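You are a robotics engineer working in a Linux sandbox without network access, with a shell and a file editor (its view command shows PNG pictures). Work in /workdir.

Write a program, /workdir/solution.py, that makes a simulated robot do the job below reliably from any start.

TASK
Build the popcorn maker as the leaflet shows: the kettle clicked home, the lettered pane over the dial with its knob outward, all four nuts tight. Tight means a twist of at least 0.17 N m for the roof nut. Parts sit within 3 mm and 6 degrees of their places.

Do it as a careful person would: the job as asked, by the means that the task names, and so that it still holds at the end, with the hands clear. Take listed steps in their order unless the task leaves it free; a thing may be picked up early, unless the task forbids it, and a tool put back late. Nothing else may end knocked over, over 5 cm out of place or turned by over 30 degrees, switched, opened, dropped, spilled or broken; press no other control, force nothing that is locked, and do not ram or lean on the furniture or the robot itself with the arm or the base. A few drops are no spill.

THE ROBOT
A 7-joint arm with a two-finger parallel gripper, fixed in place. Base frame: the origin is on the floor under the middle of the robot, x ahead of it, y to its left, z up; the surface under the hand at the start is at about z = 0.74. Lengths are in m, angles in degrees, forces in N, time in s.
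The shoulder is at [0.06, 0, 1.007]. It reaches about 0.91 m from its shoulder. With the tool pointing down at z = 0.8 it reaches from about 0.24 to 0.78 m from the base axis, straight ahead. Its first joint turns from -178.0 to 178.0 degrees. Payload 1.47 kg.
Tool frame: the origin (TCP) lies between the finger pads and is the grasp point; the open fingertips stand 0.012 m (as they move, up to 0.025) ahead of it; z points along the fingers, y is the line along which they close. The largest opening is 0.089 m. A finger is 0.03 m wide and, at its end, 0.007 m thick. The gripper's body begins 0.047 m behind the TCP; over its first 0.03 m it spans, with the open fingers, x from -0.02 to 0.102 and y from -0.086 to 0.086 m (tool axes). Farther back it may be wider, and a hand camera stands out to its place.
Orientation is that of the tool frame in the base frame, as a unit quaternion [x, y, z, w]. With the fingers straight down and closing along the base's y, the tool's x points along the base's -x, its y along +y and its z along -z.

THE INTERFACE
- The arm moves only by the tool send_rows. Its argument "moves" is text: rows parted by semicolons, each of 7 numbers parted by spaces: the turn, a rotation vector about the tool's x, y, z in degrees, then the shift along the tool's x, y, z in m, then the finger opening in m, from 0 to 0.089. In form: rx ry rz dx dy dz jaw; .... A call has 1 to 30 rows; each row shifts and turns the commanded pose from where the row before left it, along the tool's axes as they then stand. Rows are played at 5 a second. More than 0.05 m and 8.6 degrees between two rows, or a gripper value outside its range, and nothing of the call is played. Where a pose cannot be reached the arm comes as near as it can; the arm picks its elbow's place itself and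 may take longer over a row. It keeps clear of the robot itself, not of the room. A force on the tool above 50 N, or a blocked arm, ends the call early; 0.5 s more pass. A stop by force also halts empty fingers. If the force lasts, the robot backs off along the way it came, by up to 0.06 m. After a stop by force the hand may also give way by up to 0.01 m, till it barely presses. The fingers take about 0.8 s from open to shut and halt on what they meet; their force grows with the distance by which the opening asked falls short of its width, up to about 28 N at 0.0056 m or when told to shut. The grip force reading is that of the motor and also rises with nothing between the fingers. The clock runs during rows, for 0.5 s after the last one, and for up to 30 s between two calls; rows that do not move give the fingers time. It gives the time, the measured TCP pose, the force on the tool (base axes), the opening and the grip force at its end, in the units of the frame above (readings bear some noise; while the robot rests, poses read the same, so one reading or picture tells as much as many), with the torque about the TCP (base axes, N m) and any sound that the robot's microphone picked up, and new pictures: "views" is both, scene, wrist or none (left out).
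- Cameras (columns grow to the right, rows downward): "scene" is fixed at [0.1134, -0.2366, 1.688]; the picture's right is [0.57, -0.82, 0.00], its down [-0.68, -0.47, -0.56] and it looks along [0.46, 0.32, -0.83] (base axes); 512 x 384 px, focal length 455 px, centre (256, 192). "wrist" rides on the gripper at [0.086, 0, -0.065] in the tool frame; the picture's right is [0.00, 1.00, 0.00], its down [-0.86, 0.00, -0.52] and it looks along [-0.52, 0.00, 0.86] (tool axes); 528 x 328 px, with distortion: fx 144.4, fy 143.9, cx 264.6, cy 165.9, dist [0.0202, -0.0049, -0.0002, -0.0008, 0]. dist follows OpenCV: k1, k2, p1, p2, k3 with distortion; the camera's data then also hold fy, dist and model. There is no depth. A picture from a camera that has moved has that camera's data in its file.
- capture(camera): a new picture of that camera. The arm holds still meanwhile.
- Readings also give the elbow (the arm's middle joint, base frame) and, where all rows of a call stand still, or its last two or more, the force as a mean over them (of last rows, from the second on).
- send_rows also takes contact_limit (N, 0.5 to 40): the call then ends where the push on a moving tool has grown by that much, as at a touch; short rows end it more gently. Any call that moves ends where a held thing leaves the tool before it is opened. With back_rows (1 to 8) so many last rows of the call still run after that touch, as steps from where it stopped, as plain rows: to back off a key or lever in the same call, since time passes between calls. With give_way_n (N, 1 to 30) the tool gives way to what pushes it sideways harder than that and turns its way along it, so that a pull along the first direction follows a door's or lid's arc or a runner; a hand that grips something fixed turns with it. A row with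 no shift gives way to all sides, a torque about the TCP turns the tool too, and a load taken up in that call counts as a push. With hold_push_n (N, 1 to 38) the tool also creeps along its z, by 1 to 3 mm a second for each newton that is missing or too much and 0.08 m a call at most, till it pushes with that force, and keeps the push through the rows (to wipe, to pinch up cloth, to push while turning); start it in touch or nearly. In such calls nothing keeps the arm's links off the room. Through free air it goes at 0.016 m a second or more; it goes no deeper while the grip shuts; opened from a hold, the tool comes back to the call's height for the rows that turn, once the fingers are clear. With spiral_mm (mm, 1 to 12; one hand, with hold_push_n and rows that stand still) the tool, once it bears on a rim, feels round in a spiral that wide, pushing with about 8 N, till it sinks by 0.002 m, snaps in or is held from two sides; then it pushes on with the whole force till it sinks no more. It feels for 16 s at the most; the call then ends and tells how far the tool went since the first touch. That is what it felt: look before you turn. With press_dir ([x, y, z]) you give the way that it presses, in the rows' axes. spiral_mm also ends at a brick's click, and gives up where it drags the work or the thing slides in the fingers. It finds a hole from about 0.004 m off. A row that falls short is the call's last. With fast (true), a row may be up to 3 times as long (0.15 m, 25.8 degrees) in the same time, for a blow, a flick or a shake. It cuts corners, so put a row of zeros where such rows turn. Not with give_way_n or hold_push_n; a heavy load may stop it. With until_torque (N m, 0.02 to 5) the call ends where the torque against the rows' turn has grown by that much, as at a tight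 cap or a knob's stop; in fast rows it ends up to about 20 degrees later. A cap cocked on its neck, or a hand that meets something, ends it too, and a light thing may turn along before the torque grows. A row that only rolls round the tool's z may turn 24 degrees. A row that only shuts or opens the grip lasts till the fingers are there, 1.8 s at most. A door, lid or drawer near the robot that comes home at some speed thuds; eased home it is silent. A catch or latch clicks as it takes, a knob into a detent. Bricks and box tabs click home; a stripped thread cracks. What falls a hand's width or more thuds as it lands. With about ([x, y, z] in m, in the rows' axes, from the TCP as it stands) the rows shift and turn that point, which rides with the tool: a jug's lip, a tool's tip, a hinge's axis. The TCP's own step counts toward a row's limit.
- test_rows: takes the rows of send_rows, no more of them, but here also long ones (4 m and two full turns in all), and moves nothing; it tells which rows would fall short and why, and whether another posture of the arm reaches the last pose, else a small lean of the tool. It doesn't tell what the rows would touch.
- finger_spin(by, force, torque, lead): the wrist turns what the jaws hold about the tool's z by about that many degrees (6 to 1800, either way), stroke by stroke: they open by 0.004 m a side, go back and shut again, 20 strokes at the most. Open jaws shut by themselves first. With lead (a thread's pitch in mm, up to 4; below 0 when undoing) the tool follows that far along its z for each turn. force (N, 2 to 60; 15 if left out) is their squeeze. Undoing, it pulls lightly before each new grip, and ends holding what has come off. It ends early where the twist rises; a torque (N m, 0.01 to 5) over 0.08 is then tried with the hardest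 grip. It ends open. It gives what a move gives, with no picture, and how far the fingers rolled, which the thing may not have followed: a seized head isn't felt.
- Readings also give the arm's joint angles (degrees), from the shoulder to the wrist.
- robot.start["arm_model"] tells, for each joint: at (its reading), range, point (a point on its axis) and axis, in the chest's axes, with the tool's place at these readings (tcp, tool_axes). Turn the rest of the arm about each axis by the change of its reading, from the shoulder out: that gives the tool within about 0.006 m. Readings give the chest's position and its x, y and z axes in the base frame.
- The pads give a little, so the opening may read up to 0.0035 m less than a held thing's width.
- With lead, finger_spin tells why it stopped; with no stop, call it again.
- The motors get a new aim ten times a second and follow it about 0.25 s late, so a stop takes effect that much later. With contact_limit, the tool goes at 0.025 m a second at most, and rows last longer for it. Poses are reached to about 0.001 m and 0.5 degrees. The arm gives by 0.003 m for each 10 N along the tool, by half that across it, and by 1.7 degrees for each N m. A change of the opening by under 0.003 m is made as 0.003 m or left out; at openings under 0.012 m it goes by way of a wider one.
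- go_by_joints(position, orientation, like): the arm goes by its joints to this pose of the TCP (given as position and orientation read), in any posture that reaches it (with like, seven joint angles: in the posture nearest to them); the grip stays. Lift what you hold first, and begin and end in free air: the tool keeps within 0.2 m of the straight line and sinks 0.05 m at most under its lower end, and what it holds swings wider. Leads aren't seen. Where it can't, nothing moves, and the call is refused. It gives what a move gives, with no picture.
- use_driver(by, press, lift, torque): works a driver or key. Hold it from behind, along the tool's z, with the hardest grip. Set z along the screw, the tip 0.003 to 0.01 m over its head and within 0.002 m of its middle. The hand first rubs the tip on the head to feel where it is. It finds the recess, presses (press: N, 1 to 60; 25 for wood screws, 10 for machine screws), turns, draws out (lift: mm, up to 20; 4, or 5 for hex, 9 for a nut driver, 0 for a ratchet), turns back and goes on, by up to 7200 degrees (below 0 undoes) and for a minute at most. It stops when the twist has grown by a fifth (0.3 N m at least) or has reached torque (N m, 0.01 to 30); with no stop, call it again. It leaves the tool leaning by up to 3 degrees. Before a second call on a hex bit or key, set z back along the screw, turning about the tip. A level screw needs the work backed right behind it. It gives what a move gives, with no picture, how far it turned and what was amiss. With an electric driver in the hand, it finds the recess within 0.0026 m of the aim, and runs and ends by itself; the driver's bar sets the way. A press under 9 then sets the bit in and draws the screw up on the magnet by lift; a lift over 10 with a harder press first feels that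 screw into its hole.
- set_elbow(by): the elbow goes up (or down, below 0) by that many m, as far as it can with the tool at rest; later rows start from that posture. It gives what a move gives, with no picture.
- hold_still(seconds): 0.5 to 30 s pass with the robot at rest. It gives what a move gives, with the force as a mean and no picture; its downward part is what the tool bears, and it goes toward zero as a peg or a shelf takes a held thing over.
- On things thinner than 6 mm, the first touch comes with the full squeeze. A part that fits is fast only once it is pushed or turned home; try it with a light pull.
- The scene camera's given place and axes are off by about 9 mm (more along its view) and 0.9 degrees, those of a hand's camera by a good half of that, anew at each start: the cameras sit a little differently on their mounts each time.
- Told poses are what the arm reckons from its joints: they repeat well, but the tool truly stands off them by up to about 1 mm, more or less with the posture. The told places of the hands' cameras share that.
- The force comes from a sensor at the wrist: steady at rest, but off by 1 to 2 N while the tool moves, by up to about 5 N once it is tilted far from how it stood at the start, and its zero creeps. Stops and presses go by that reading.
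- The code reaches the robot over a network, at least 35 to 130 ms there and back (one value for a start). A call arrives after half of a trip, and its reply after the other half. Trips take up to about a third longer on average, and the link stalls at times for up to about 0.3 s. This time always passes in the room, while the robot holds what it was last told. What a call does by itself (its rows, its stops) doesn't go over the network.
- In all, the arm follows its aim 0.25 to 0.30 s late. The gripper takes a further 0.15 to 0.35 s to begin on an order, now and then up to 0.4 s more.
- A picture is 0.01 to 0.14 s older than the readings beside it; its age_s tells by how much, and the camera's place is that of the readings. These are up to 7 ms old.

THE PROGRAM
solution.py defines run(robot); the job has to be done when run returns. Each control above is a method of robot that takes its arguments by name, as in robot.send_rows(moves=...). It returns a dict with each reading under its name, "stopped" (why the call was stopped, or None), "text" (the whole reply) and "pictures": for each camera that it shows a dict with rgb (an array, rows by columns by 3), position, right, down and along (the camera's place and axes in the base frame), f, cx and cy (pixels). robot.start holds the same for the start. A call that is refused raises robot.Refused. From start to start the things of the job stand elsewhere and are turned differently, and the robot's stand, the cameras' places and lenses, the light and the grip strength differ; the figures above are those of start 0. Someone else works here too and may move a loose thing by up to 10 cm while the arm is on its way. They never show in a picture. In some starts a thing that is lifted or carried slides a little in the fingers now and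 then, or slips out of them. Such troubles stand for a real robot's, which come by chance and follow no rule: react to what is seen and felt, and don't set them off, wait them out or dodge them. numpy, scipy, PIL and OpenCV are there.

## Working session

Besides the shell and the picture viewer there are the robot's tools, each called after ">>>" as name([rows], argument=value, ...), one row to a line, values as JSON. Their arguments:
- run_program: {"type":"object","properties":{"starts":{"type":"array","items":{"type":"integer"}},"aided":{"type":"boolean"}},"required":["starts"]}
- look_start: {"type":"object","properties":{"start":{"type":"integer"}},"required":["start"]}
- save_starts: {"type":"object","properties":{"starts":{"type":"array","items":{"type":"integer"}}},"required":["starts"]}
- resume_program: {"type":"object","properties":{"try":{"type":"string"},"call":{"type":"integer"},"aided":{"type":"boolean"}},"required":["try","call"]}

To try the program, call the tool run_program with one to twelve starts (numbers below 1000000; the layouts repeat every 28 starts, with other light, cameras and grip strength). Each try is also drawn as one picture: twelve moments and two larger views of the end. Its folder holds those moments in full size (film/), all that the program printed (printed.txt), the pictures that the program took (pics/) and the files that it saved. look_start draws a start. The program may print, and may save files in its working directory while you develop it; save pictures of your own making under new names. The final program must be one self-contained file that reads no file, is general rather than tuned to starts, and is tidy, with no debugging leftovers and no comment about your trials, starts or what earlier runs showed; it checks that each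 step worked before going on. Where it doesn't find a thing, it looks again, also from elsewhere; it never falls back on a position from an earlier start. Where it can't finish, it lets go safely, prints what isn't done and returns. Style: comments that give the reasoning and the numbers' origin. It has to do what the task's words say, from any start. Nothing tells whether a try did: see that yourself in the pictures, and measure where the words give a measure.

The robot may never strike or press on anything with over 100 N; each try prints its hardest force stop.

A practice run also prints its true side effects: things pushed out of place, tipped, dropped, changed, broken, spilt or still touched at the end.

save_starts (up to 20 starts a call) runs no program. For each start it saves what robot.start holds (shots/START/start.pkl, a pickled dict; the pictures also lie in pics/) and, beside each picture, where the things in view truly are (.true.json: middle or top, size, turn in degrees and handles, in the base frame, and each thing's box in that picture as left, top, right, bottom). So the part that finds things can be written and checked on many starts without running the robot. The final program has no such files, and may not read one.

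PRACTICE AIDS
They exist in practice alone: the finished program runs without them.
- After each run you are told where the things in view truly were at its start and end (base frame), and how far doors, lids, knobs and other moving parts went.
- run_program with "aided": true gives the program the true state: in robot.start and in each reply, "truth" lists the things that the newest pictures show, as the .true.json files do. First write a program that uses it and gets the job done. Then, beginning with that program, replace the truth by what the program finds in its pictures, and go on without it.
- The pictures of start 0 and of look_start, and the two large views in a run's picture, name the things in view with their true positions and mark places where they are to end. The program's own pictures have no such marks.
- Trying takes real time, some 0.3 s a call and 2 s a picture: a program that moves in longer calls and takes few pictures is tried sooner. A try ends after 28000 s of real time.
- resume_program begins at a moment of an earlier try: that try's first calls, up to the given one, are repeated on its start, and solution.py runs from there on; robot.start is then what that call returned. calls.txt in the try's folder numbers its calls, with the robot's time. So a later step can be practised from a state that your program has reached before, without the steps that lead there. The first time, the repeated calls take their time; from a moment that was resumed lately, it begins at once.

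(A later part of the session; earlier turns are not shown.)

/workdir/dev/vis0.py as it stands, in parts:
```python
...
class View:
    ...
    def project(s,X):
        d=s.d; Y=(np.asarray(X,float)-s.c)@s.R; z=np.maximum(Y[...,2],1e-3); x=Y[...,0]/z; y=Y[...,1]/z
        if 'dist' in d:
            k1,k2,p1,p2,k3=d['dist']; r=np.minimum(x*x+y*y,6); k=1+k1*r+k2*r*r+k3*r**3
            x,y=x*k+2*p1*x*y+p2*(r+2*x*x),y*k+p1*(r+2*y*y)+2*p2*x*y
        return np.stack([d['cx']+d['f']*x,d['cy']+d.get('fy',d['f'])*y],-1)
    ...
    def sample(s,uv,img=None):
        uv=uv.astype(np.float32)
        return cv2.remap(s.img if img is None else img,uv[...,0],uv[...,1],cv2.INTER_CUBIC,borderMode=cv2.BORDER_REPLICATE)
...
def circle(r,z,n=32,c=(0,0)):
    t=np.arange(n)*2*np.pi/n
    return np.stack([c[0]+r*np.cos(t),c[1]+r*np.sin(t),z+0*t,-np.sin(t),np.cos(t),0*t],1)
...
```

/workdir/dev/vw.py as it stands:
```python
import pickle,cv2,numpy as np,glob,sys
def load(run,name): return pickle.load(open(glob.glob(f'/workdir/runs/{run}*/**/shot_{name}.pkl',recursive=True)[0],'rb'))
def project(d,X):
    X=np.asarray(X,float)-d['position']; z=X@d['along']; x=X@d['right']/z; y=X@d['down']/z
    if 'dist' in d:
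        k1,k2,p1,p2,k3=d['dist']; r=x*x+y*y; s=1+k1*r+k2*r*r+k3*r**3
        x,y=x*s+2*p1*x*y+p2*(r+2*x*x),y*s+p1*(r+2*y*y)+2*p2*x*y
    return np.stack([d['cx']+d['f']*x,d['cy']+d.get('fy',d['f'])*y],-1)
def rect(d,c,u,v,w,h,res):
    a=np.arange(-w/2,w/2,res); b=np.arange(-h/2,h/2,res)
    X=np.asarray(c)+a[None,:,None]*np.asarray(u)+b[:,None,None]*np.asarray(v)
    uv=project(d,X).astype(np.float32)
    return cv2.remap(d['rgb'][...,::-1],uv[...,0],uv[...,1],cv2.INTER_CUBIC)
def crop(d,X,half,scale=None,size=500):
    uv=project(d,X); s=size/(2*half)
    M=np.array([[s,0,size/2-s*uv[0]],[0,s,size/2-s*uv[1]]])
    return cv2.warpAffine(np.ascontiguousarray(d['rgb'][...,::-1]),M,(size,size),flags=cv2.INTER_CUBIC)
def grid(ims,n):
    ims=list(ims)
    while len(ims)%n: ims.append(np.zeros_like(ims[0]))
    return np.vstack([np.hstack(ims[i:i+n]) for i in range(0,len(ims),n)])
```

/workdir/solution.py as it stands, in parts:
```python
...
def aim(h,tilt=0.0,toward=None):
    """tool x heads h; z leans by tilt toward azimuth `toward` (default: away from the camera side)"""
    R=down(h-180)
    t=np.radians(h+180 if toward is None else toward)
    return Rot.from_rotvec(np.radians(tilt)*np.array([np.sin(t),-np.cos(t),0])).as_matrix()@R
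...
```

View /workdir/tmp/a.png

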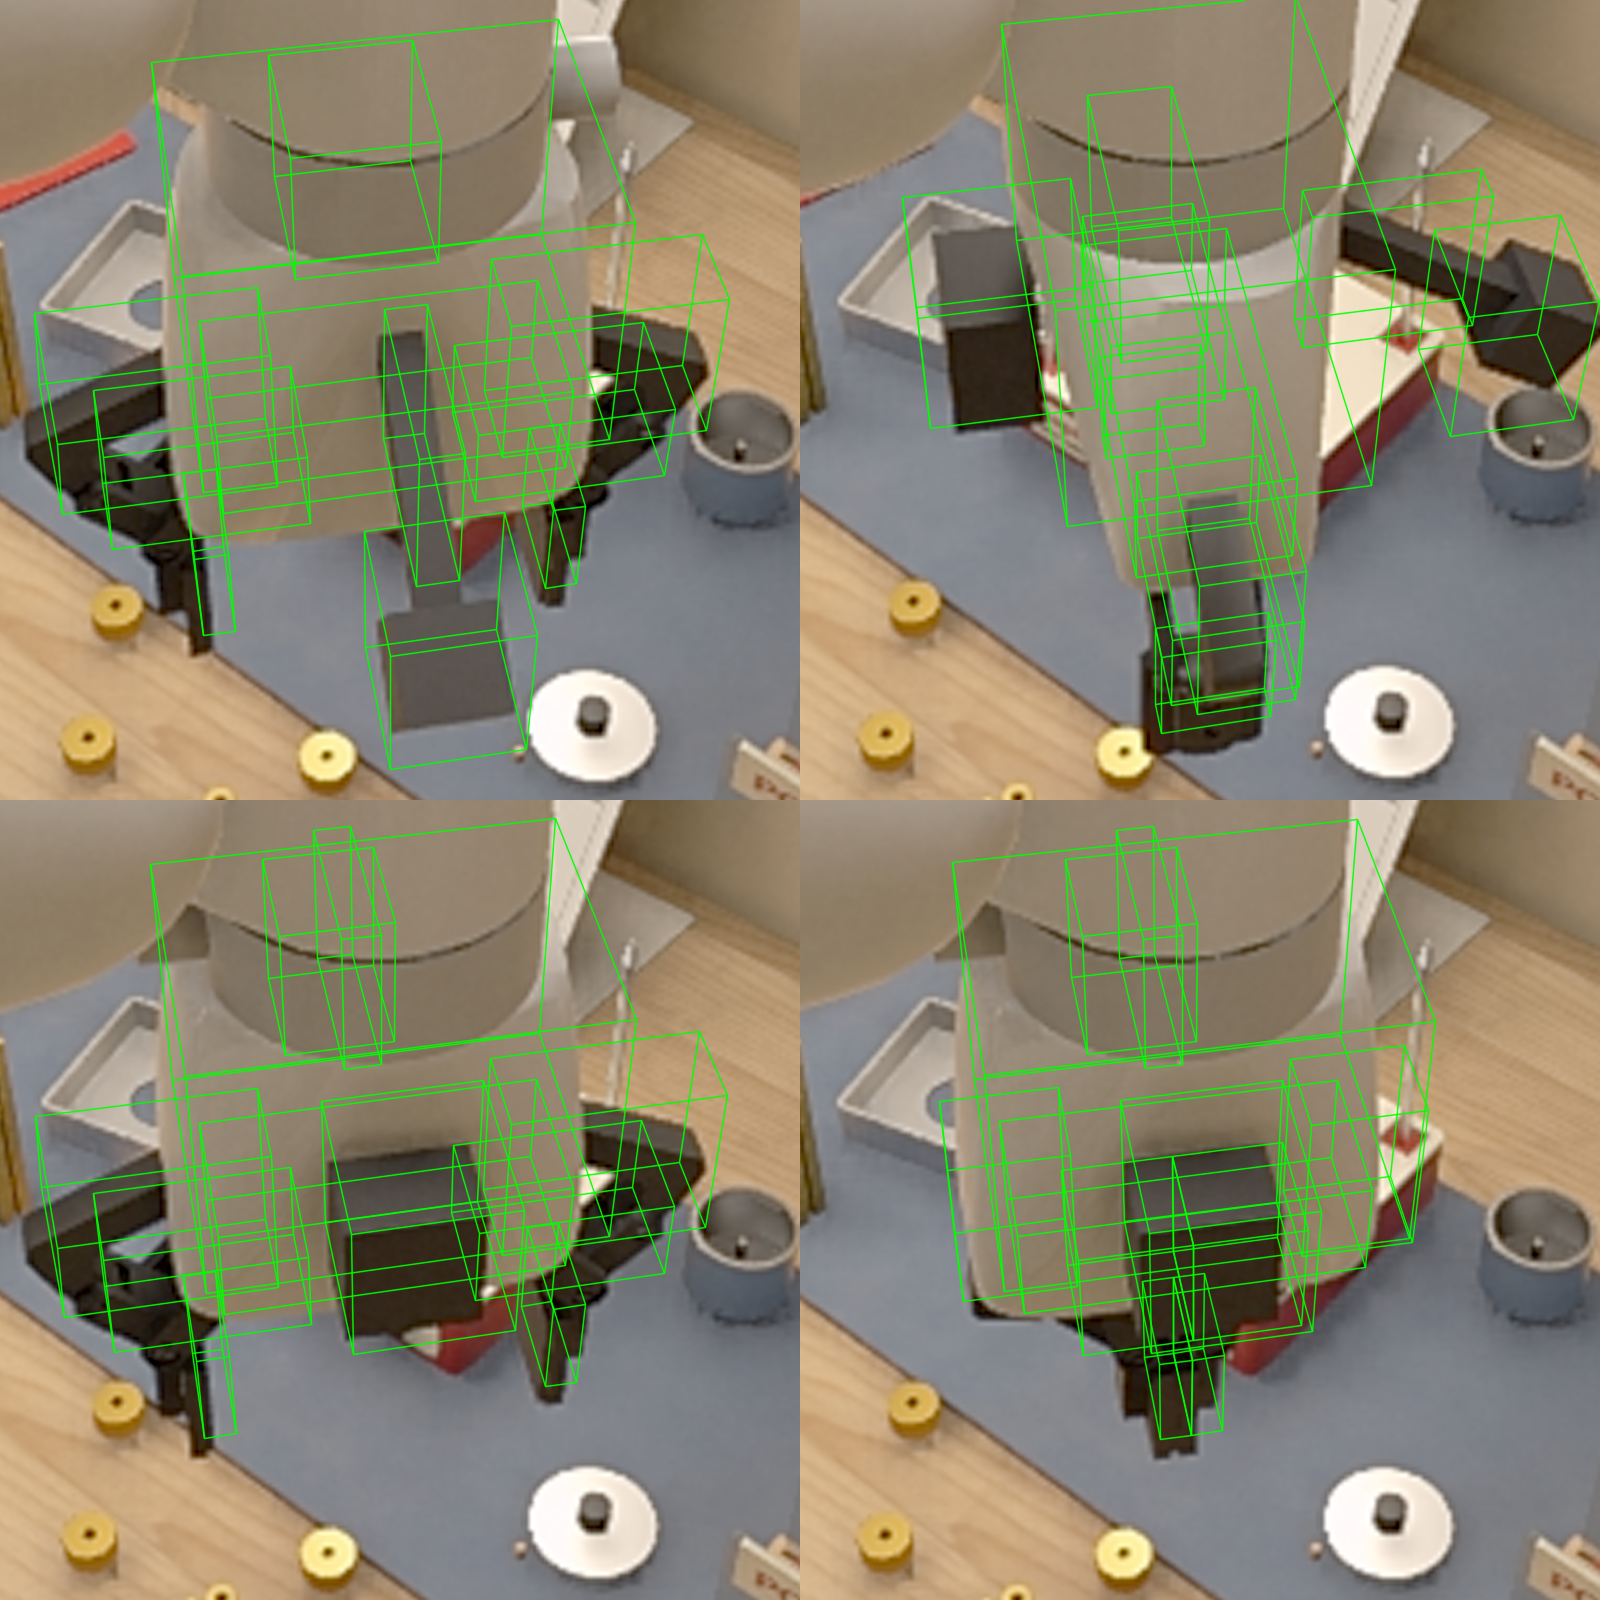

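```bash
cd /workdir; df -h . | tail -1; cat > tmp/q.py <<'E'
import sys; sys.path.insert(0,'dev')
from vw import load,grid
from vis0 import *
np.set_printoptions(precision=5,suppress=True,linewidth=150)
m=np.load('tmp/mount2.npy')
def rect(v,c,a,b,w,h,res):
    A=np.arange(-w/2,w/2,res); B=np.arange(-h/2,h/2,res)
    X=np.asarray(c)+A[None,:,None]*np.asarray(a)+B[:,None,None]*np.asarray(b)
    im=v.sample(v.project(X))[...,::-1]; im=(255*(np.clip(im,0,255)/255)**.7).astype(np.uint8).copy()
    for t in np.arange(-0.1,0.1,0.01):
        k=int((t+w/2)/res); cv2.line(im,(k,0),(k,8),(0,255,0)); k=int((t+h/2)/res); cv2.line(im,(0,k),(8,k),(0,255,0))
    return im
o=[]
for n,x in [('005:pane_front',0.531),('005:pane_top',0.597),('006:pane_top3',0.598),('006:pane_top3',0.532)]:
    v=View(load(*n.split(':')),m); o.append(rect(v,[x,-0.3812,0.81],[0,-1,0],[-0.035 if x>0 else 0,0,-1],0.14,0.14,0.0003))
for n,z in [('006:pane_top',0.867),('006:pane_top4',0.867),('006:pane_top3',0.867),('006:pane_top',0.76)]:
    v=View(load(*n.split(':')),m); o.append(rect(v,[0.57 if 'top3' not in n else 0.63,-0.3812,z],[0,-1,0],[-1,0,0],0.14,0.14,0.0003))
cv2.imwrite('tmp/a.png',grid(o,4))
E
python3 tmp/q.py
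```

```text
/dev/vda        252G  1.5G   80G   2% /
```

View /workdir/tmp/a.png

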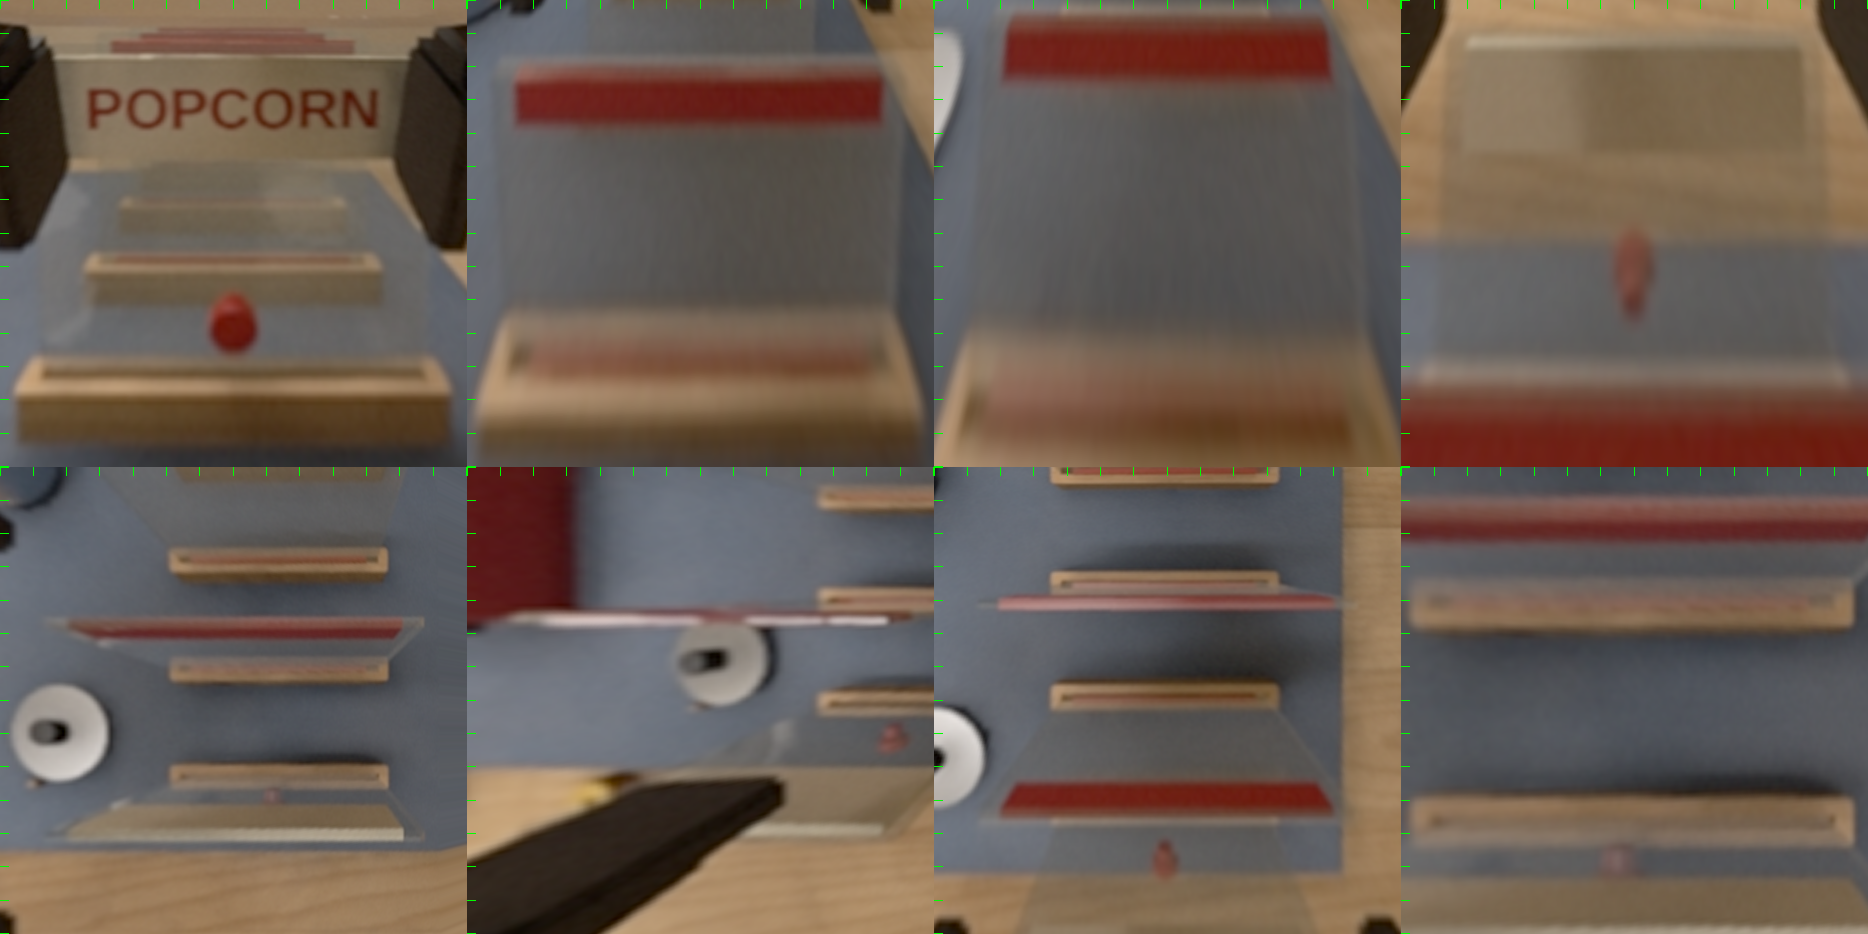

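```bash
cd /workdir
cat > dev/build.py <<'E'
import sys,glob,re
mode=sys.argv[1]; src=''.join(open(f).read() for f in sorted(glob.glob('/workdir/dev/p[0-9]*.py')))
if mode=='final':
    src=re.sub(r'(?ms)^ *#<dev\n.*?^ *#>dev\n','',src)
    src=''.join(l for l in src.splitlines(True) if not l.rstrip().endswith('#dev'))
    src=re.sub(r'\n{4,}','\n\n\n',src).rstrip()+'\n'
for f in sys.argv[2:]: src+='\n'+open(f).read()
open('/workdir/solution.py' if mode!='lib' else '/workdir/dev/sol.py','w').write(src)
compile(src,'solution.py','exec')
E
cat > dev/p1_head.py <<'E'
"""Builds the popcorn maker in the order of its leaflet.

The hand camera is calibrated on the maker's base. Every part is then found, measured by
fitting its known edges to close pictures, gripped, measured again in the fingers, felt into
its place, and checked there.

Lengths are in m, angles in degrees, forces in N. The sizes of the parts and of the hand were
measured in calibrated pictures; the other figures of the robot come from its description.
"""
import itertools

import cv2
import numpy as np
from scipy.spatial.transform import Rotation

#<dev
import json as _json, os as _os, time as _time
cv2.setNumThreads(1)
np.set_printoptions(precision=4, suppress=True, linewidth=200)
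_DEV = {'t': 0.0, 'n': 0, 'pic': 0, 'call': 0, 'on': True}
def log(*a):
    line = ' '.join(f'{x:.4f}' if isinstance(x, float) else str(x) for x in a)
    if not _DEV['on']:
        print(line); return
    with open('log.txt', 'a') as f:
        f.write(f"[{_DEV['t']:.0f}s c{_DEV['call']} p{_DEV['pic']}] {line}\n")
def dbg(name, view, E, size=300, pad=14):
    if len(E) == 0 or _DEV.get('nodbg'): return
    uv = view.project(E[:, :3]); lo, hi = uv.min(0) - pad, uv.max(0) + pad
    c = (lo + hi) / 2; s = size / min(500, (hi - lo).max())
    M = np.array([[s, 0, size / 2 - s * c[0]], [0, s, size / 2 - s * c[1]]])
    im = cv2.warpAffine(np.ascontiguousarray(view.rgb[..., ::-1]).astype(np.uint8), M, (size, size), flags=cv2.INTER_CUBIC)
    for p in uv @ M[:, :2].T + M[:, 2]:
        if abs(p).max() < 2000: cv2.circle(im, (int(p[0] * 8), int(p[1] * 8)), 6, (0, 255, 0), -1, cv2.LINE_AA, 3)
    _DEV['n'] += 1
    cv2.putText(im, f"{_DEV['n']} p{getattr(view,'number',0)} {name}", (2, 12), 0, 0.42, (255, 0, 255), 1, cv2.LINE_AA)
    if _DEV['on']: cv2.imwrite(f"dbg_{_DEV['n']:03d}.jpg", im)
    else: _DEV.setdefault('ims', []).append(im)
#>dev

# ---------------------------------------------------------------------------- geometry

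X, Y, Z = np.eye(3)
DOWN = np.diag([1.0, -1.0, -1.0])  # fingers down, the camera on the side away from the robot


class Failed(Exception):
    """A step did not work."""


def turn(vector):
    """The rotation matrix of a rotation vector in degrees."""
    return cv2.Rodrigues(np.radians(np.asarray(vector, float)))[0]


def rotvec(matrix):
    return Rotation.from_matrix(matrix).as_rotvec(degrees=True)


def unit(vector):
    return vector / max(np.linalg.norm(vector), 1e-12)


def level(heading):
    """The level unit vector that points along a heading."""
    return np.array([np.cos(np.radians(heading)), np.sin(np.radians(heading)), 0.0])


def heading_of(vector):
    return np.degrees(np.arctan2(vector[1], vector[0]))


def wrap(angle, period=360.0):
    return (angle + period / 2) % period - period / 2


def tipping(axis):
    """The shortest rotation, as a vector, that takes the vertical to this axis."""
    return unit(np.cross(Z, axis)) * np.degrees(np.arccos(np.clip(axis[2], -1, 1)))


def flat_distance(a, b):
    return np.linalg.norm((np.asarray(a) - b)[..., :2], axis=-1)


class Pose:
    """A position p and a rotation matrix R; a @ b chains two poses."""

    def __init__(self, p=(0, 0, 0), R=None):
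        self.p = np.array(p, float)
        self.R = np.eye(3) if R is None else R

    def __matmul__(self, other):
        return Pose(self(other.p), self.R @ other.R)

    def __call__(self, points):
        return np.asarray(points, float) @ self.R.T + self.p

    def __add__(self, shift):
        return Pose(self.p + shift, self.R)

    def inverse(self):
        return Pose(-self.p @ self.R, self.R.T)

    def at_height(self, z):
        return self + (z - self.p[2]) * Z

    @property
    def yaw(self):
        return heading_of(self.R[:, 0])

    @property
    def tilt(self):
        return np.linalg.norm(tipping(self.R[:, 2]))
    #<dev
    def __repr__(self):
        return f'<{self.p[0]:.4f} {self.p[1]:.4f} {self.p[2]:.4f} yaw {self.yaw:.1f} tilt {self.tilt:.1f}>'
    #>dev


def upright(p, yaw=0.0):
    return Pose(p, turn(yaw * Z))


def hand_axes(heading, lean=0.0):
    """Tool axes with the camera toward `heading`; a lean above 0 swings the fingers that way."""
    return turn(heading * Z) @ turn(-lean * Y) @ DOWN


E
cat > dev/p2_arm.py <<'E'
# ---------------------------------------------------------------------------- the arm

SHOULDER = np.array([0.06, 0.0, 1.007])
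CAMERA = np.array([0.086, 0.0, -0.065])  # in the tool frame
OPEN = 0.089


def tip_length(gap):
    """How far the fingertips stand ahead of the TCP: they swing on links 0.055 m long."""
    return np.sqrt(0.055 ** 2 - (gap / 2 - 0.009) ** 2) - 0.030


def hand_boxes(gap):
    """Boxes round the hand and wrist in the tool frame, as [box, low or high corner, axis]."""
    tip, half = tip_length(gap), gap / 2
    boxes = [((-0.021, -0.048, -0.077), (0.021, 0.048, -0.047)),  # front of the body
             ((-0.037, -0.050, -0.150), (0.037, 0.050, -0.077)),  # body
             ((-0.048, -0.048, -0.270), (0.048, 0.048, -0.150)),  # wrist
             ((0.069, -0.015, -0.095), (0.103, 0.015, -0.049)),   # camera
             ((0.030, -0.005, -0.125), (0.075, 0.005, -0.075)),   # its stalk
             ((-0.062, -0.018, -0.125), (-0.025, 0.018, -0.081))]  # housing opposite it
    finger = [((-0.015, half, tip - 0.026), (0.015, half + 0.007, tip)),
              ((-0.016, half, tip - 0.060), (0.016, half + 0.016, tip - 0.026)),
              ((-0.016, half / 2, -0.060), (0.016, half + 0.032, tip - 0.046)),
              ((-0.012, 0.030, -0.095), (0.012, 0.058 + 0.32 * gap, -0.045))]
    boxes += finger + [((a[0], -b[1], a[2]), (b[0], -a[1], b[2])) for a, b in finger]
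    return np.array(boxes)


def corners(box):
    return np.array(list(itertools.product(*np.transpose(box))))


def wrist_state(tool):
    """The spare reach at a tool pose, and the angle of the last joint there.

    From the arm's model: the wrist's centre lies 0.247 m behind the TCP and 0.076 m aside,
    and at most 0.649 m from the shoulder.
    """
    along = tool.R[:, 2]
    out = tool.p - SHOULDER
    aside = unit(out - (out @ along) * along)
    spare = 0.649 - np.linalg.norm(out - 0.247 * along - 0.076 * aside)
    return spare, np.degrees(np.arctan2(-aside @ tool.R[:, 1], aside @ tool.R[:, 0]))


def reachable(tool, spare=0.008):
    """Short of full stretch, and clear of the last joint's stops at 175 degrees."""
    left, roll = wrist_state(tool)
    return left > spare and abs(roll) < 150 and np.hypot(*tool.p[:2]) > 0.27


def between(a, b, step, turn_step=8.0):
    """Poses on a straight line from a to b; the hand never rolls through its joint's stop."""
    def split(tool):
        tip = tipping(-tool.R[:, 2])
        roll = heading_of((turn(-tip) @ tool.R)[:, 0])
        azimuth = heading_of(tool.p)
        return tip, azimuth + wrap(roll - azimuth)

    (tip_a, roll_a), (tip_b, roll_b) = split(a), split(b)
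    angle = np.hypot(np.linalg.norm(tip_b - tip_a), roll_b - roll_a) * 1.05
    count = max(1, int(np.ceil(max(np.linalg.norm(b.p - a.p) / step, angle / turn_step))))
    return [Pose(a.p + s * (b.p - a.p),
                 turn(tip_a + s * (tip_b - tip_a)) @ hand_axes(roll_a + s * (roll_b - roll_a)))
            for s in np.arange(1, count + 1) / count]


class Arm:
    """Moves the tool by poses in the base frame.

    Rows add to the robot's own aim, which it does not report. `aim` is our reckoning of it.
    """

    def __init__(self, robot):
        self.robot = robot
        self.jaw = min(OPEN, robot.start["finger_gap"])
        self._read(robot.start)
        self._resync()

    def _read(self, reply):
        self.reply = reply
        self.tool = Pose(reply["position"], Rotation.from_quat(reply["orientation"]).as_matrix())
        self.gap = reply["finger_gap"]
        self.force = np.array(reply["ft_force"])
        self.stopped = reply["stopped"]
        _DEV['t'] = reply['time']  #dev

    def _resync(self):
        self.aim, self.arrivals = self.tool, 1

    def call(self, name, **arguments):
        """Calls a control that leaves the robot's aim where the tool ends."""
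        _DEV['call'] += 1  #dev
        self._read(getattr(self.robot, name)(**arguments))
        log(name, {k: v for k, v in arguments.items() if k != 'moves'}, self.tool, 'gap', self.gap, 'F', self.force, '|', self.stopped, '|', ' / '.join(l for l in self.reply['text'].split('\n') if l.split(':')[0] not in ('time', 'position', 'orientation', 'ft_force', 'finger_gap', 'gripper_force', 'joint angles', 'elbow', 'chest position', 'chest axes', 'stopped')))  #dev
        self._resync()
        return self.reply

    def play(self, poses, **options):
        """Sends one row for each pose. True if all of them were played."""
        for first in range(0, len(poses), 30):
            rows = []
            for pose in poses[first:first + 30]:
                move = self.aim.inverse() @ pose
                rows.append(" ".join(f"{v:.5f}" for v in (*rotvec(move.R), *move.p, self.jaw)))
                self.aim = pose
            _DEV['call'] += 1  #dev
            self._read(self.robot.send_rows(moves="; ".join(rows), **options))
            if options or self.stopped or 'sound' in self.reply['text'] or 'short' in self.reply['text']: log('  rows', len(rows), options, 'off', np.round((self.tool.p - self.aim.p) * 1e3, 1), self.tool, 'gap', self.gap, 'F', self.force, '|', self.stopped, '|', ' / '.join(l for l in self.reply['text'].split('\n') if l.split(':')[0] not in ('time', 'position', 'orientation', 'ft_force', 'finger_gap', 'gripper_force', 'joint angles', 'elbow', 'chest position', 'chest axes', 'stopped')))  #dev
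            if self.stopped or "hold_push_n" in options or "give_way_n" in options:
                self._resync()
            if self.stopped:
                return False
        return True

    def push(self, target, step=0.002, **options):
        """A straight move that may meet something. True if it was not stopped."""
        return self.play(between(self.aim, target, step), **options)

    def go(self, *targets, step=0.045, rest=0):
        """Straight moves through free air, checked at the end."""
        for _ in range(3):
            poses = []
            for target in targets:
                poses += between(poses[-1] if poses else self.aim, target, step)
            if not self.play(poses + poses[-1:] * rest):
                raise Failed(f"a move was stopped: {self.stopped}")
            miss = self.tool.p - self.aim.p
            twist = rotvec(self.tool.R @ self.aim.R.T)
            if np.linalg.norm(miss) < 0.004 and np.linalg.norm(twist) < 1.5:
                # The joints move in steps of about 1.5 mm at the tool, so each arrival is a
                # noisy reading of the robot's aim: average them.
                self.arrivals = min(self.arrivals + 1, 8)
                self.aim = Pose(self.aim.p + miss / self.arrivals,
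                                turn(twist / self.arrivals) @ self.aim.R)
                return
            log('  missed', targets[-1], miss, twist, self.reply['joint angles'])  #dev
            self._resync()
            targets = targets[-1:]
        raise Failed("the arm does not reach a pose")

    def settle(self, target, tolerance=0.0003, point=(0, 0, 0), tries=6):
        """Goes to a pose until a point that rides with the tool is sideways within tolerance.

        A slightly different height puts the joints on other steps, and so gives a new chance.
        """
        nudge = np.zeros(3)
        for attempt in range(tries):
            self.go(target + nudge, step=0.015)
            miss = (self.tool(point) - target(point)) * (1, 1, 0)
            if np.linalg.norm(miss) < tolerance * (1 + attempt / 6):
                break
            nudge = 0.5 * nudge * (1, 1, 0) - 0.6 * miss + 0.0007 * ((attempt + 1) % 3) * Z
        log('  settle', attempt, np.round(miss * 1e3, 2))  #dev

    def grip(self, opening):
        self.jaw = opening
        self.play([self.aim] * 3)
        log('  grip', opening, '->', self.gap, self.reply['gripper_force'], self.force)  #dev

    def untwist(self, tool):
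        """Goes to a pose high in free air, in the plain posture with the elbow on top."""
        azimuth = heading_of(tool.p)
        like = [azimuth, 5, 0, 100, 0, 70, wrist_state(tool)[1]]
        self.call("go_by_joints", position=tool.p.tolist(),
                  orientation=Rotation.from_matrix(tool.R).as_quat().tolist(),
                  like=[float(angle) for angle in like])


E
cat > dev/p3_vision.py <<'E'
# ---------------------------------------------------------------------------- pictures

class View:
    """One picture of the hand camera, with its place corrected by the mount's error."""

    def __init__(self, picture, gap, mount):
        self.rgb = picture["rgb"].astype(np.float32)
        self.focal = np.array([picture["f"], picture["fy"]])
        self.centre = np.array([picture["cx"], picture["cy"]])
        self.distortion = np.array(picture["dist"], float)
        u, _, vt = np.linalg.svd(np.transpose([picture[k] for k in ("right", "down", "along")]))
        self.told = Pose(picture["position"], u @ vt)
        # The camera's axes are told more finely than the tool's, so take the tool from them.
        pitch = turn(-31.15 * Y) @ turn(90 * Z)
        self.tool = self.told @ Pose(CAMERA, pitch).inverse()
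        self.gap = gap
        self.mount_at(mount)
        self.mask_hand()

    def mount_at(self, mount):
        self.camera = self.told @ Pose(mount[:3], turn(mount[3:]))
        return self

    def mask_hand(self):
        """Marks in `free` the pixels that the hand itself does not cover."""
        self.free = np.zeros(self.rgb.shape[:2], np.uint8)
        self.free[3:-3, 3:-3] = 1
        boxes = hand_boxes(self.gap)
        for box in (boxes[0], *boxes[6:]):
            self.hide(self.tool(corners(box + [[-0.001], [0.001]])))
        self.free[285:] = 0  # from this row on there is only the gripper's body

    def hide(self, points):
        hull = cv2.convexHull(np.round(self.project(points)).astype(np.int32))
        cv2.fillConvexPoly(self.free, hull, 0)

    def project(self, points):
        seen = (np.asarray(points, float) - self.camera.p) @ self.camera.R
        depth = np.maximum(seen[..., 2], 1e-3)
        x, y = seen[..., 0] / depth, seen[..., 1] / depth
        k1, k2, p1, p2, _ = self.distortion
        r = np.minimum(x * x + y * y, 5.0)  # the lens model holds only within the picture
        k = 1 + k1 * r + k2 * r * r
        x, y = np.clip(x, -9, 9), np.clip(y, -9, 9)
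        bent = [x * k + 2 * p1 * x * y + p2 * (r + 2 * x * x),
                y * k + 2 * p2 * x * y + p1 * (r + 2 * y * y)]
        return self.centre + self.focal * np.stack(bent, -1)

    def sample(self, pixels, image=None, how=cv2.INTER_CUBIC):
        pixels = np.atleast_2d(pixels).astype(np.float32)
        grid = pixels if pixels.ndim == 3 else pixels[None]
        values = cv2.remap(self.rgb if image is None else image, grid, None, how)
        return values if pixels.ndim == 3 else values[0]

    def shows(self, pixels):
        return self.sample(pixels, self.free, cv2.INTER_NEAREST) > 0


# An edge is an array of samples: place (3), direction (3), and a sign. Seen with the edge
# running ahead, the sign is 1 if its left is the brighter side, -1 if its right is, else 0.

def line(a, b, count, sign=0):
    a, b = np.array(a, float), np.array(b, float)
    along = (np.arange(count)[:, None] + 0.5) / count
    return np.hstack([a + along * (b - a), np.tile([*unit(b - a), sign], (count, 1))])


def ring(radius, z, count, sign=0, span=(0.0, 360.0)):
    t = np.radians(span[0] + (np.arange(count) + 0.5) / count * (span[1] - span[0]))
    c, s, one = np.cos(t), np.sin(t), np.ones(count)
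    return np.stack([radius * c, radius * s, z * one, -s, c, 0 * one, sign * one], 1)


def placed(edges, pose):
    return np.hstack([pose(edges[:, :3]), edges[:, 3:6] @ pose.R.T, edges[:, 6:]])


QUARTERS = [upright((0, 0, 0), yaw) for yaw in (0, 90, 180, 270)]


def fourfold(*edges):
    return np.vstack([placed(np.vstack(edges), quarter) for quarter in QUARTERS])


def square(half, z, count, sign=0, corner=0.0):
    return fourfold(line((half, corner - half, z), (half, half - corner, z), count, sign))


def shifted(edges, x, y):
    return edges + (x, y, 0, 0, 0, 0, 0)


def cylinder(radius, low, high, eye, count, sign=0, flank=3):
    """The outline of an upright cylinder as seen from `eye`."""
    toward, away = heading_of(eye), np.hypot(*eye[:2])
    if away < 1.3 * radius:
        return ring(radius, high if eye[2] > low else low, count, sign)
    half = np.degrees(np.arccos(radius / away))
    near, far = (low, high) if eye[2] > low else (high, low)
    left, right = radius * level(toward + half), radius * level(toward - half)
    if eye[2] <= low:
        sign = -sign
    return np.vstack([ring(radius, near, count // 2, sign, (toward - half, toward + half)),
                      line(left + near * Z, left + far * Z, flank, sign),
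                      ring(radius, far, count // 2, sign, (toward + half, toward + 360 - half)),
                      line(right + far * Z, right + near * Z, flank, sign)])


def in_picture(view, edges):
    """The samples' pixels, and the unit normals there that point to the edge's left."""
    pixels = view.project(edges[:, :3])
    ahead = view.project(edges[:, :3] + 1e-4 * edges[:, 3:6]) - pixels
    ahead /= np.linalg.norm(ahead, axis=1, keepdims=True) + 1e-12
    return pixels, np.stack([ahead[:, 1], -ahead[:, 0]], 1)


def find_edges(view, edges, reach):
    """For each sample, the best colour step within `reach` pixels across it, and its weight."""
    pixels, normals = in_picture(view, edges)
    offsets = np.arange(-reach - 1, reach + 1.01, 0.25)
    profile = view.sample(pixels[:, None] + offsets[None, :, None] * normals[:, None])
    change, offsets = profile[:, 4:] - profile[:, :-4], offsets[2:-2]
    slope = np.linalg.norm(change, axis=2)
    peaks = np.zeros(slope.shape, bool)
    peaks[:, 2:-2] = (slope[:, 2:-2] >= slope[:, 1:-3]) & (slope[:, 2:-2] > slope[:, 3:-1])
    peaks &= change.sum(2) * edges[:, 6:] >= 0
    best = np.argmax(peaks * np.sqrt(slope) * np.exp(-0.5 * (offsets / reach) ** 2), 1)
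    best, each = np.clip(best, 2, len(offsets) - 3), np.arange(len(edges))
    before, top, after = (slope[each, best + k] for k in (-2, 0, 2))
    vertex = 0.25 * np.clip((before - after) / np.minimum(before - 2 * top + after, -1e-6), -2, 2)
    found = pixels + (offsets[best] + vertex)[:, None] * normals
    # Grain alone gives steps of about 3 grey levels a pixel; 15 is a clear edge.
    weight = np.clip((top - 3) / 12, 0, 1) * peaks.any(1)
    shown = view.shows(pixels)
    return found, normals, weight * shown, shown


def fit_edges(model, sigma, reaches):
    """Fits parameters, 0 at first and likely within `sigma`, so that edges match pictures.

    model(x, fresh) gives [(view, edges)]; it may pick other samples only when `fresh`.
    Returns x and the share of the visible samples that lie on an edge.
    """
    sigma = np.asarray(sigma, float)
    free = np.flatnonzero(sigma)
    x = np.zeros(len(sigma))
    for reach in reaches:
        matches = [find_edges(view, edges, reach) for view, edges in model(x, True)]
        weight, shown = (np.concatenate([match[k] for match in matches]) for k in (2, 3))

        def misses(x):
            return np.concatenate([((view.project(edges[:, :3]) - match[0]) * match[1]).sum(1)
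                                   for (view, edges), match in zip(model(x, False), matches)])

        miss = misses(x)
        slopes = np.stack([(misses(x + 1e-3 * sigma * np.eye(len(x))[k]) - miss) * 1e3
                           for k in free], 1)
        step = np.zeros(len(free))
        for _ in range(6):
            # Samples far off count for little; the others are good to about 0.4 pixels.
            w = weight / (1 + ((miss + slopes @ step) / (0.3 * reach)) ** 2) ** 2 / 0.4 ** 2
            step = -np.linalg.solve(slopes.T @ (slopes * w[:, None]) + np.eye(len(free)),
                                    slopes.T @ (w * miss) + x[free] / sigma[free])
        x[free] += step * sigma[free]
    agree = (np.abs(misses(x)) < 0.7) & (weight > 0.2)
    return x, agree.sum() / max(shown.sum(), 0.3 * len(shown))


def moved(pose, x, pivot=(0, 0, 0)):
    """The pose shifted by x[:3] and turned by x[3:] about a pivot, all in its own axes."""
    R = turn(x[3:6])
    return pose @ Pose(x[:3] + pivot - R @ pivot, R)


def fit_pose(views, outline, pose, sigma, reaches=(3, 2, 1.5, 1.2), pivot=(0, 0, 0)):
    """Refines a thing's pose. outline(eye) gives its edges as seen from there, in its frame."""
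    samples = []

    def model(x, fresh):
        now = moved(pose, x, pivot)
        if fresh:
            samples[:] = [outline(now.inverse()(view.camera.p)) for view in views]
        return [(view, placed(edges, now)) for view, edges in zip(views, samples)]

    x, quality = fit_edges(model, sigma, reaches)
    return moved(pose, x, pivot), quality


E
cat > dev/p4_parts.py <<'E'
# ---------------------------------------------------------------------------- the parts
# Each part's frame has its origin under its middle, and z up; the base's is on its deck.

TABLE, MAT = 0.740, 0.748
DECK = 0.050        # the deck's height over the mat
ROD = 0.065         # the rods stand this far from the base's middle along both of its axes
ROD_TOP = 0.133     # over the deck


def base_outline(eye):
    return np.vstack([square(0.0823, 0, 16, 1, 0.008),
                      fourfold(shifted(square(0.0102, 0, 3, -1, 0.002), ROD, ROD))])


def catcher_outline(eye):
    return np.vstack([square(0.0502, 0.024, 10, 1, 0.008), ring(0.0201, 0.003, 24)])


def kettle_outline(eye):
    return np.vstack([ring(0.0279, 0.048, 32), ring(0.0248, 0.048, 24),
                      cylinder(0.028, 0, 0.048, eye, 16)])


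def lid_outline(eye):
    return np.vstack([ring(0.029, 0.010, 32), cylinder(0.0078, 0.012, 0.023, eye, 16, 0, 2)])


def stirrer_outline(eye):
    return np.vstack([ring(0.0068, 0.032, 20), ring(0.003, 0.032, 12, -1),
                      cylinder(0.007, 0.006, 0.032, eye, 8, 0, 4)])


def nut_outline(eye):
    return np.vstack([ring(0.0124, 0.018, 24), ring(0.003, 0.018, 12, -1),
                      cylinder(0.0124, 0.004, 0.018, eye, 16)])


def post_top(z):
    half, slot, floor = 0.010, 0.0019, 0.0061
    return np.vstack([ring(0.0032, z, 12, -1),
                      fourfold(line((half, -half + 0.001, z), (half, -slot - 0.001, z), 3),
                               line((half, slot + 0.001, z), (half, half - 0.001, z), 3),
                               line((half, -slot, z), (floor, -slot, z), 1),
                               line((floor, -slot, z), (floor, slot, z), 1),
                               line((floor, slot, z), (half, slot, z), 1))])


def post_outline(eye):
    return post_top(0.124)


def roof_outline(eye):
    return np.vstack([square(0.0818, 0.0055, 12, 0, 0.008), square(0.0421, 0.0055, 10, 1, 0.003),
                      fourfold(shifted(ring(0.0034, 0.0055, 8), ROD, ROD))])


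def band(low, high, eye):
    """The outline of a pane's coloured band; the pane lies in its frame's x-z plane."""
    side = 1.0 if eye[1] > 0 else -1.0
    near, far, end = 0.0017 * side, -0.0017 * side, 0.050
    edges = [line((-end, far, high), (end, far, high), 16),
             line((-end, near, low if abs(eye[1]) > 0.008 else high),
                  (end, near, low if abs(eye[1]) > 0.008 else high), 16)]
    for x in (-end, end):
        edges.append(line((x, far, high), (x, near, high), 2))
        if abs(eye[1]) > 0.008:
            edges.append(line((x, near, low), (x, near, high), 4))
    return np.vstack(edges)


def pane_outline(eye):
    return band(0.107, 0.119, eye)


def hatch_outline(eye):
    return band(0.089, 0.119, eye)


E
cat > dev/x1.py <<'E'
class Job:
    def __init__(s,robot):
        s.robot=robot; s.arm=Arm(robot); s.mount=np.zeros(6); s.truth=robot.start.get('truth')
    def snap(s,label=''):
        _DEV['call']+=1; _DEV['pic']+=1
        pic=s.robot.capture(camera='wrist')['pictures']['wrist']
        v=View(pic,s.arm.gap,s.mount); v.number=_DEV['pic']
        with open('pics.txt','a') as f: f.write(_json.dumps({'n':_DEV['pic'],'label':label,'gap':s.arm.gap,'mount':s.mount.tolist()})+'\n')
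        return v
    def travel(s,t,z=0.99,**k):
        a=s.arm; z0=max(z,a.aim.p[2])
        if a.aim.p[2]<z-0.01: a.go(a.aim.at_height(z))
        a.go(t.at_height(max(z,t.p[2])),**(k if t.p[2]>=z else {}))
        if t.p[2]<z: a.go(t,**k)
    def look(s,c,h,lean=0,z=0.98,label=''):
        R=hand_axes(h,lean); s.travel(Pose(np.array(c)-R@CAMERA,R),z,rest=1); return s.snap(label)
    def calibrate(s,base):
        views=[]
        for h,lean,out,z in [(-100,0,.11,.24),(-50,28,0,.22),(0,0,.06,.24),(50,28,0,.22),(100,0,.11,.24)]:
            views.append(s.look(base.p+out*level(h)+z*Z,h,lean,0.96,'cal'))
        def model(x,fresh):
            E=placed(base_outline(None)[:(64 if coarse else None)],moved(base,x[:6])); return [(v.mount_at(s.mount+x[6:]),E) for v in views]
        for coarse,re in((True,(12,10,8,6,4)),(False,(2,1.5,1.2))):
            x,q=fit_edges(model,[.01,.01,.004,0,0,3,.01,.01,.01,1,1,1],re); base=moved(base,x[:6]); s.mount=s.mount+x[6:]
        log('cal',base,s.mount,q)
        for v in views: dbg('cal',v,placed(base_outline(None),base))
        s.base=base
    def see(s,name,outline,pose,views,sigma=(.003,.003,.001,0,0,3,),**k):
        p,q=fit_pose(views,outline,pose,sigma,**k); log('see',name,p,round(q,2),'d',np.round((p.p-pose.p)*1e3,1))
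        for v in views: dbg(name,v,placed(outline(p.inverse()(v.camera.p)),p))
        return p
def run(robot):
    j=Job(robot); a=j.arm
    T=lambda n,z,k=0:[upright([*t['centre'][:2],z],t['yaw']) for t in j.truth if n in t['name']][k]
    a.untwist(Pose([0.45,0.05,1.06],hand_axes(0)))
    log(a.reply['joint angles'])
    v=j.snap(); log('tool',v.tool,a.tool,rotvec(v.tool.R@a.tool.R.T))
    j.calibrate(upright([0.668,0.04,0.798],0))
    # weigh and drag the base
    g=Pose(j.base.p+(0.008+tip_length(0.039))*Z,hand_axes(0)); a.jaw=0.055
    j.travel(g+0.04*Z); a.go(g,step=0.01); a.grip(0)
    a.call('hold_still',seconds=0.5)
    for k in range(4):
        a.push(a.aim+0.0015*Z); log('lift',a.tool,a.force,a.reply['ft_torque'])
    a.push(a.aim+(-0.045*X),step=0.005); log('drag',a.tool,a.force,a.reply['ft_torque'])
    a.push(a.aim+(-0.006*Z)); log('down',a.tool,a.force)
    a.grip(0.055); j.base=j.base+(-0.045*X)
    v=j.look(j.base.p+.05*X+.24*Z,0); j.base=j.see('base',base_outline,j.base,[v],reaches=(6,4,2,1.5,1.2))
    # catcher
    c=T('catcher',MAT); v=j.look(c.p+[0.03,0,.21],0); c=j.see('catcher',catcher_outline,c,[v])
    c=upright(c.p,wrap(c.yaw,90))
    rel=Pose([0.015,0.0485,0.008+tip_length(0.003)],DOWN); a.jaw=0.025
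    j.travel(c@rel+0.04*Z); a.settle(c@rel); a.grip(0); rel=c.inverse()@a.tool
    a.go(a.aim+0.03*Z,step=.01,rest=1); log('weight',a.force); v=j.snap()
    c=j.see('catcher held',catcher_outline,v.tool@rel.inverse(),[v],(.002,.002,.002,2,2,2)); rel=c.inverse()@v.tool; log('rel',rel)
    goal=upright(j.base.p,wrap(j.base.yaw,90))
    j.travel(goal@rel+0.045*Z,1.0,step=.02,rest=1); v=j.snap()
    j.see('catcher held',catcher_outline,v.tool@rel.inverse(),[v],(.002,.002,.002,2,2,2))
    a.settle(goal@rel+0.031*Z,point=rel.inverse().p)
    a.push(goal@rel+0.001*Z,step=0.002,contact_limit=3); log('catcher at',(a.tool@rel.inverse()).p-goal.p); j.snap()
E
python3 dev/build.py dev dev/x1.py
cat > dev/mont.py <<'E'
import sys,glob,cv2,numpy as np
d=glob.glob(f'/workdir/runs/{sys.argv[1]}*')[0]
fs=sorted(glob.glob(d+'/dbg_*.jpg')); a=int(sys.argv[2]) if len(sys.argv)>2 else 1; b=int(sys.argv[3]) if len(sys.argv)>3 else 999
ims=[cv2.imread(f) for f in fs if a<=int(f[-7:-4])<=b]; n=min(6,len(ims))
while len(ims)%n: ims.append(np.zeros_like(ims[0]))
cv2.imwrite('/workdir/tmp/a.png',np.vstack([np.hstack(ims[i:i+n]) for i in range(0,len(ims),n)]))
E
```

```text
(no output)
```

>>> run_program(starts=[8], aided=true)

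```text
start 8: the program ran to its end; ended at 73 s after 59 calls; force stops 0; side effects: popper pan is still touched; picture: runs/008_start8/film.png
truly, at the start (base frame, m): popcorn maker base middle [0.664, 0.04, 0.839], turned -90.0 degrees; popcorn catcher middle [0.678, 0.21, 0.76], turned -90.0 degrees; kernel stirrer middle [0.496, -0.15, 0.764], turned -123.0 degrees; kettle lid middle [0.618, -0.125, 0.759], turned -90.0 degrees; corner post middle [0.523, 0.425, 0.81], turned -90.0 degrees; corner post middle [0.523, 0.355, 0.81], turned -90.0 degrees; corner post middle [0.523, 0.285, 0.81], turned -90.0 degrees; corner post middle [0.523, 0.215, 0.81], turned -90.0 degrees; side pane middle [0.726, -0.28, 0.807], turned -90.0 degrees; side pane middle [0.661, -0.28, 0.807], turned -90.0 degrees; side pane middle [0.596, -0.28, 0.807], turned -90.0 degrees; hatch pane middle [0.525, -0.28, 0.807], turned -90.0 degrees; popcorn maker roof middle [0.666, 0.392, 0.767], turned 170.0 degrees; popping kettle middle [0.737, -0.136, 0.772], turned 151.0 degrees; roof nut middle [0.484, -0.028, 0.757], turned -44.0 degrees; roof nut middle [0.444, 0.128, 0.749], turned -139.0 degrees
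truly, at the end (base frame, m): popcorn maker base middle [0.619, 0.04, 0.839], turned -90.0 degrees; popcorn catcher middle [0.622, 0.039, 0.838], turned -90.0 degrees; kernel stirrer middle [0.496, -0.15, 0.764], turned -123.0 degrees; kettle lid middle [0.618, -0.125, 0.759], turned -90.0 degrees; corner post middle [0.523, 0.425, 0.81], turned -90.0 degrees; corner post middle [0.523, 0.355, 0.81], turned -90.0 degrees; corner post middle [0.523, 0.285, 0.81], turned -90.0 degrees; corner post middle [0.523, 0.215, 0.81], turned -90.0 degrees; side pane middle [0.726, -0.28, 0.807], turned -90.0 degrees; side pane middle [0.661, -0.28, 0.807], turned -90.0 degrees; side pane middle [0.596, -0.28, 0.807], turned -90.0 degrees; hatch pane middle [0.524, -0.28, 0.807], turned -90.0 degrees; popcorn maker roof middle [0.666, 0.392, 0.767], turned 170.0 degrees; popping kettle middle [0.737, -0.136, 0.772], turned 151.0 degrees; roof nut middle [0.484, -0.028, 0.757], turned -44.0 degrees; roof nut middle [0.444, 0.128, 0.749], turned -139.0 degrees
```

```bash
cd /workdir; cat runs/008*/log.txt | cut -c1-330; python3 dev/mont.py 008
```

```text
[4s c1 p0] go_by_joints {'position': [0.45, 0.05, 1.06], 'orientation': [1.0, 0.0, 0.0, 0.0], 'like': [6.34019174590991, 5.0, 0.0, 100.0, 0.0, 70.0, 7.305759533310827]} <0.4498 0.0498 1.0600 yaw -0.0 tilt 179.7> gap 0.0888 F [ 0.3 -0.1  0.5] | None | ft_torque: [0.02, 0.04, 0.0]
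[4s c1 p0] [8.7, -16.6, -1.2, 118.6, -0.5, 78.2, 7.7]
[4s c2 p1] tool <0.4488 0.0494 1.0598 yaw 0.0 tilt 179.6> <0.4498 0.0498 1.0600 yaw -0.0 tilt 179.7> [-0.0467  0.0554  0.0401]
[21s c16 p6] cal <0.6664 0.0387 0.7985 yaw -0.2 tilt 0.0> [ 0.0068  0.0069  0.0069 -0.1062 -0.5986  0.6429] 0.9607
[30s c21 p6]   grip 0 -> 0.0401 28.1000 [0.2 0.9 0.5]
[31s c22 p6] hold_still {'seconds': 0.5} <0.6666 0.0397 0.8310 yaw 0.2 tilt 179.9> gap 0.0401 F [0.4 1.  0.4] | None | mean force: [0.41, 1.14, 0.41] / ft_torque: [0.22, 0.04, 0.26]
[32s c23 p6] lift <0.6666 0.0397 0.8310 yaw 0.2 tilt 179.9> [ 0.8  1.3 -1.3] [-0.3, 0.0, -0.25]
[33s c24 p6] lift <0.6666 0.0397 0.8311 yaw 0.2 tilt 179.9> [ 1.4  0.6 -3.8] [0.17, 0.03, 0.24]
[34s c25 p6] lift <0.6665 0.0397 0.8312 yaw 0.2 tilt 179.9> [ 3.9  1.  -8.9] [-0.13, -0.01, 0.08]
[35s c26 p6] lift <0.6661 0.0396 0.8312 yaw 0.2 tilt 179.9> [ 2.1  1.  -9.7] [-0.29, -0.02, -0.05]
[37s c27 p6] drag <0.6216 0.0393 0.8312 yaw 0.2 tilt 0.0> [  0.6   0.3 -13.5] [-0.12, 0.05, 0.04]
[38s c28 p6] down <0.6217 0.0393 0.8313 yaw 0.2 tilt 179.9> [-5.1 -0.7  0.3]
[40s c29 p6]   grip 0.0550 -> 0.0547 0.1000 [-0.1  0.3  0.3]
[44s c33 p7] see base <0.6215 0.0382 0.7986 yaw -0.1 tilt 0.0> 0.9600 d [ 0.1 -0.4  0.2]
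[47s c36 p8] see catcher <0.6762 0.2085 0.7493 yaw -90.2 tilt 0.0> 1.0000 d [-1.8 -1.5  1.3]
[56s c45 p8]   settle 5 [ 0.85 -0.07  0.  ]
[58s c46 p8]   grip 0 -> 0.0029 24.7000 [-0.2  0.2  0.4]
[59s c47 p8] weight [ 0.   0.4 -0.4]
[59s c48 p9] see catcher held <0.6765 0.2078 0.7789 yaw -0.2 tilt 0.3> 0.9800 d [ 1.2 -0.  -0.7]
[59s c48 p9] rel <0.0144 0.0485 0.0342 yaw 0.1 tilt 179.6>
[67s c52 p10] see catcher held <0.6209 0.0381 0.8447 yaw -0.4 tilt 0.9> 0.5700 d [ 0.6  0.5 -0.3]
[71s c57 p10]   settle 4 [-0.35  0.04  0.  ]
[72s c58 p10]   rows 16 {'contact_limit': 3} off [-0.2  0.4 26.6] <0.6358 0.0871 0.8605 yaw -0.0 tilt 179.5> gap 0.0029 F [-0.2  0.2  1. ] | stopped in row 5: the force on the tool changed by as much as was asked; the commanded pose now lies on the row's line, as far along as the tool got | ft_torque: [-0.03, 0.03, -0.01] / join
[72s c58 p10] catcher at [-0.0002  0.0003  0.0277]
```

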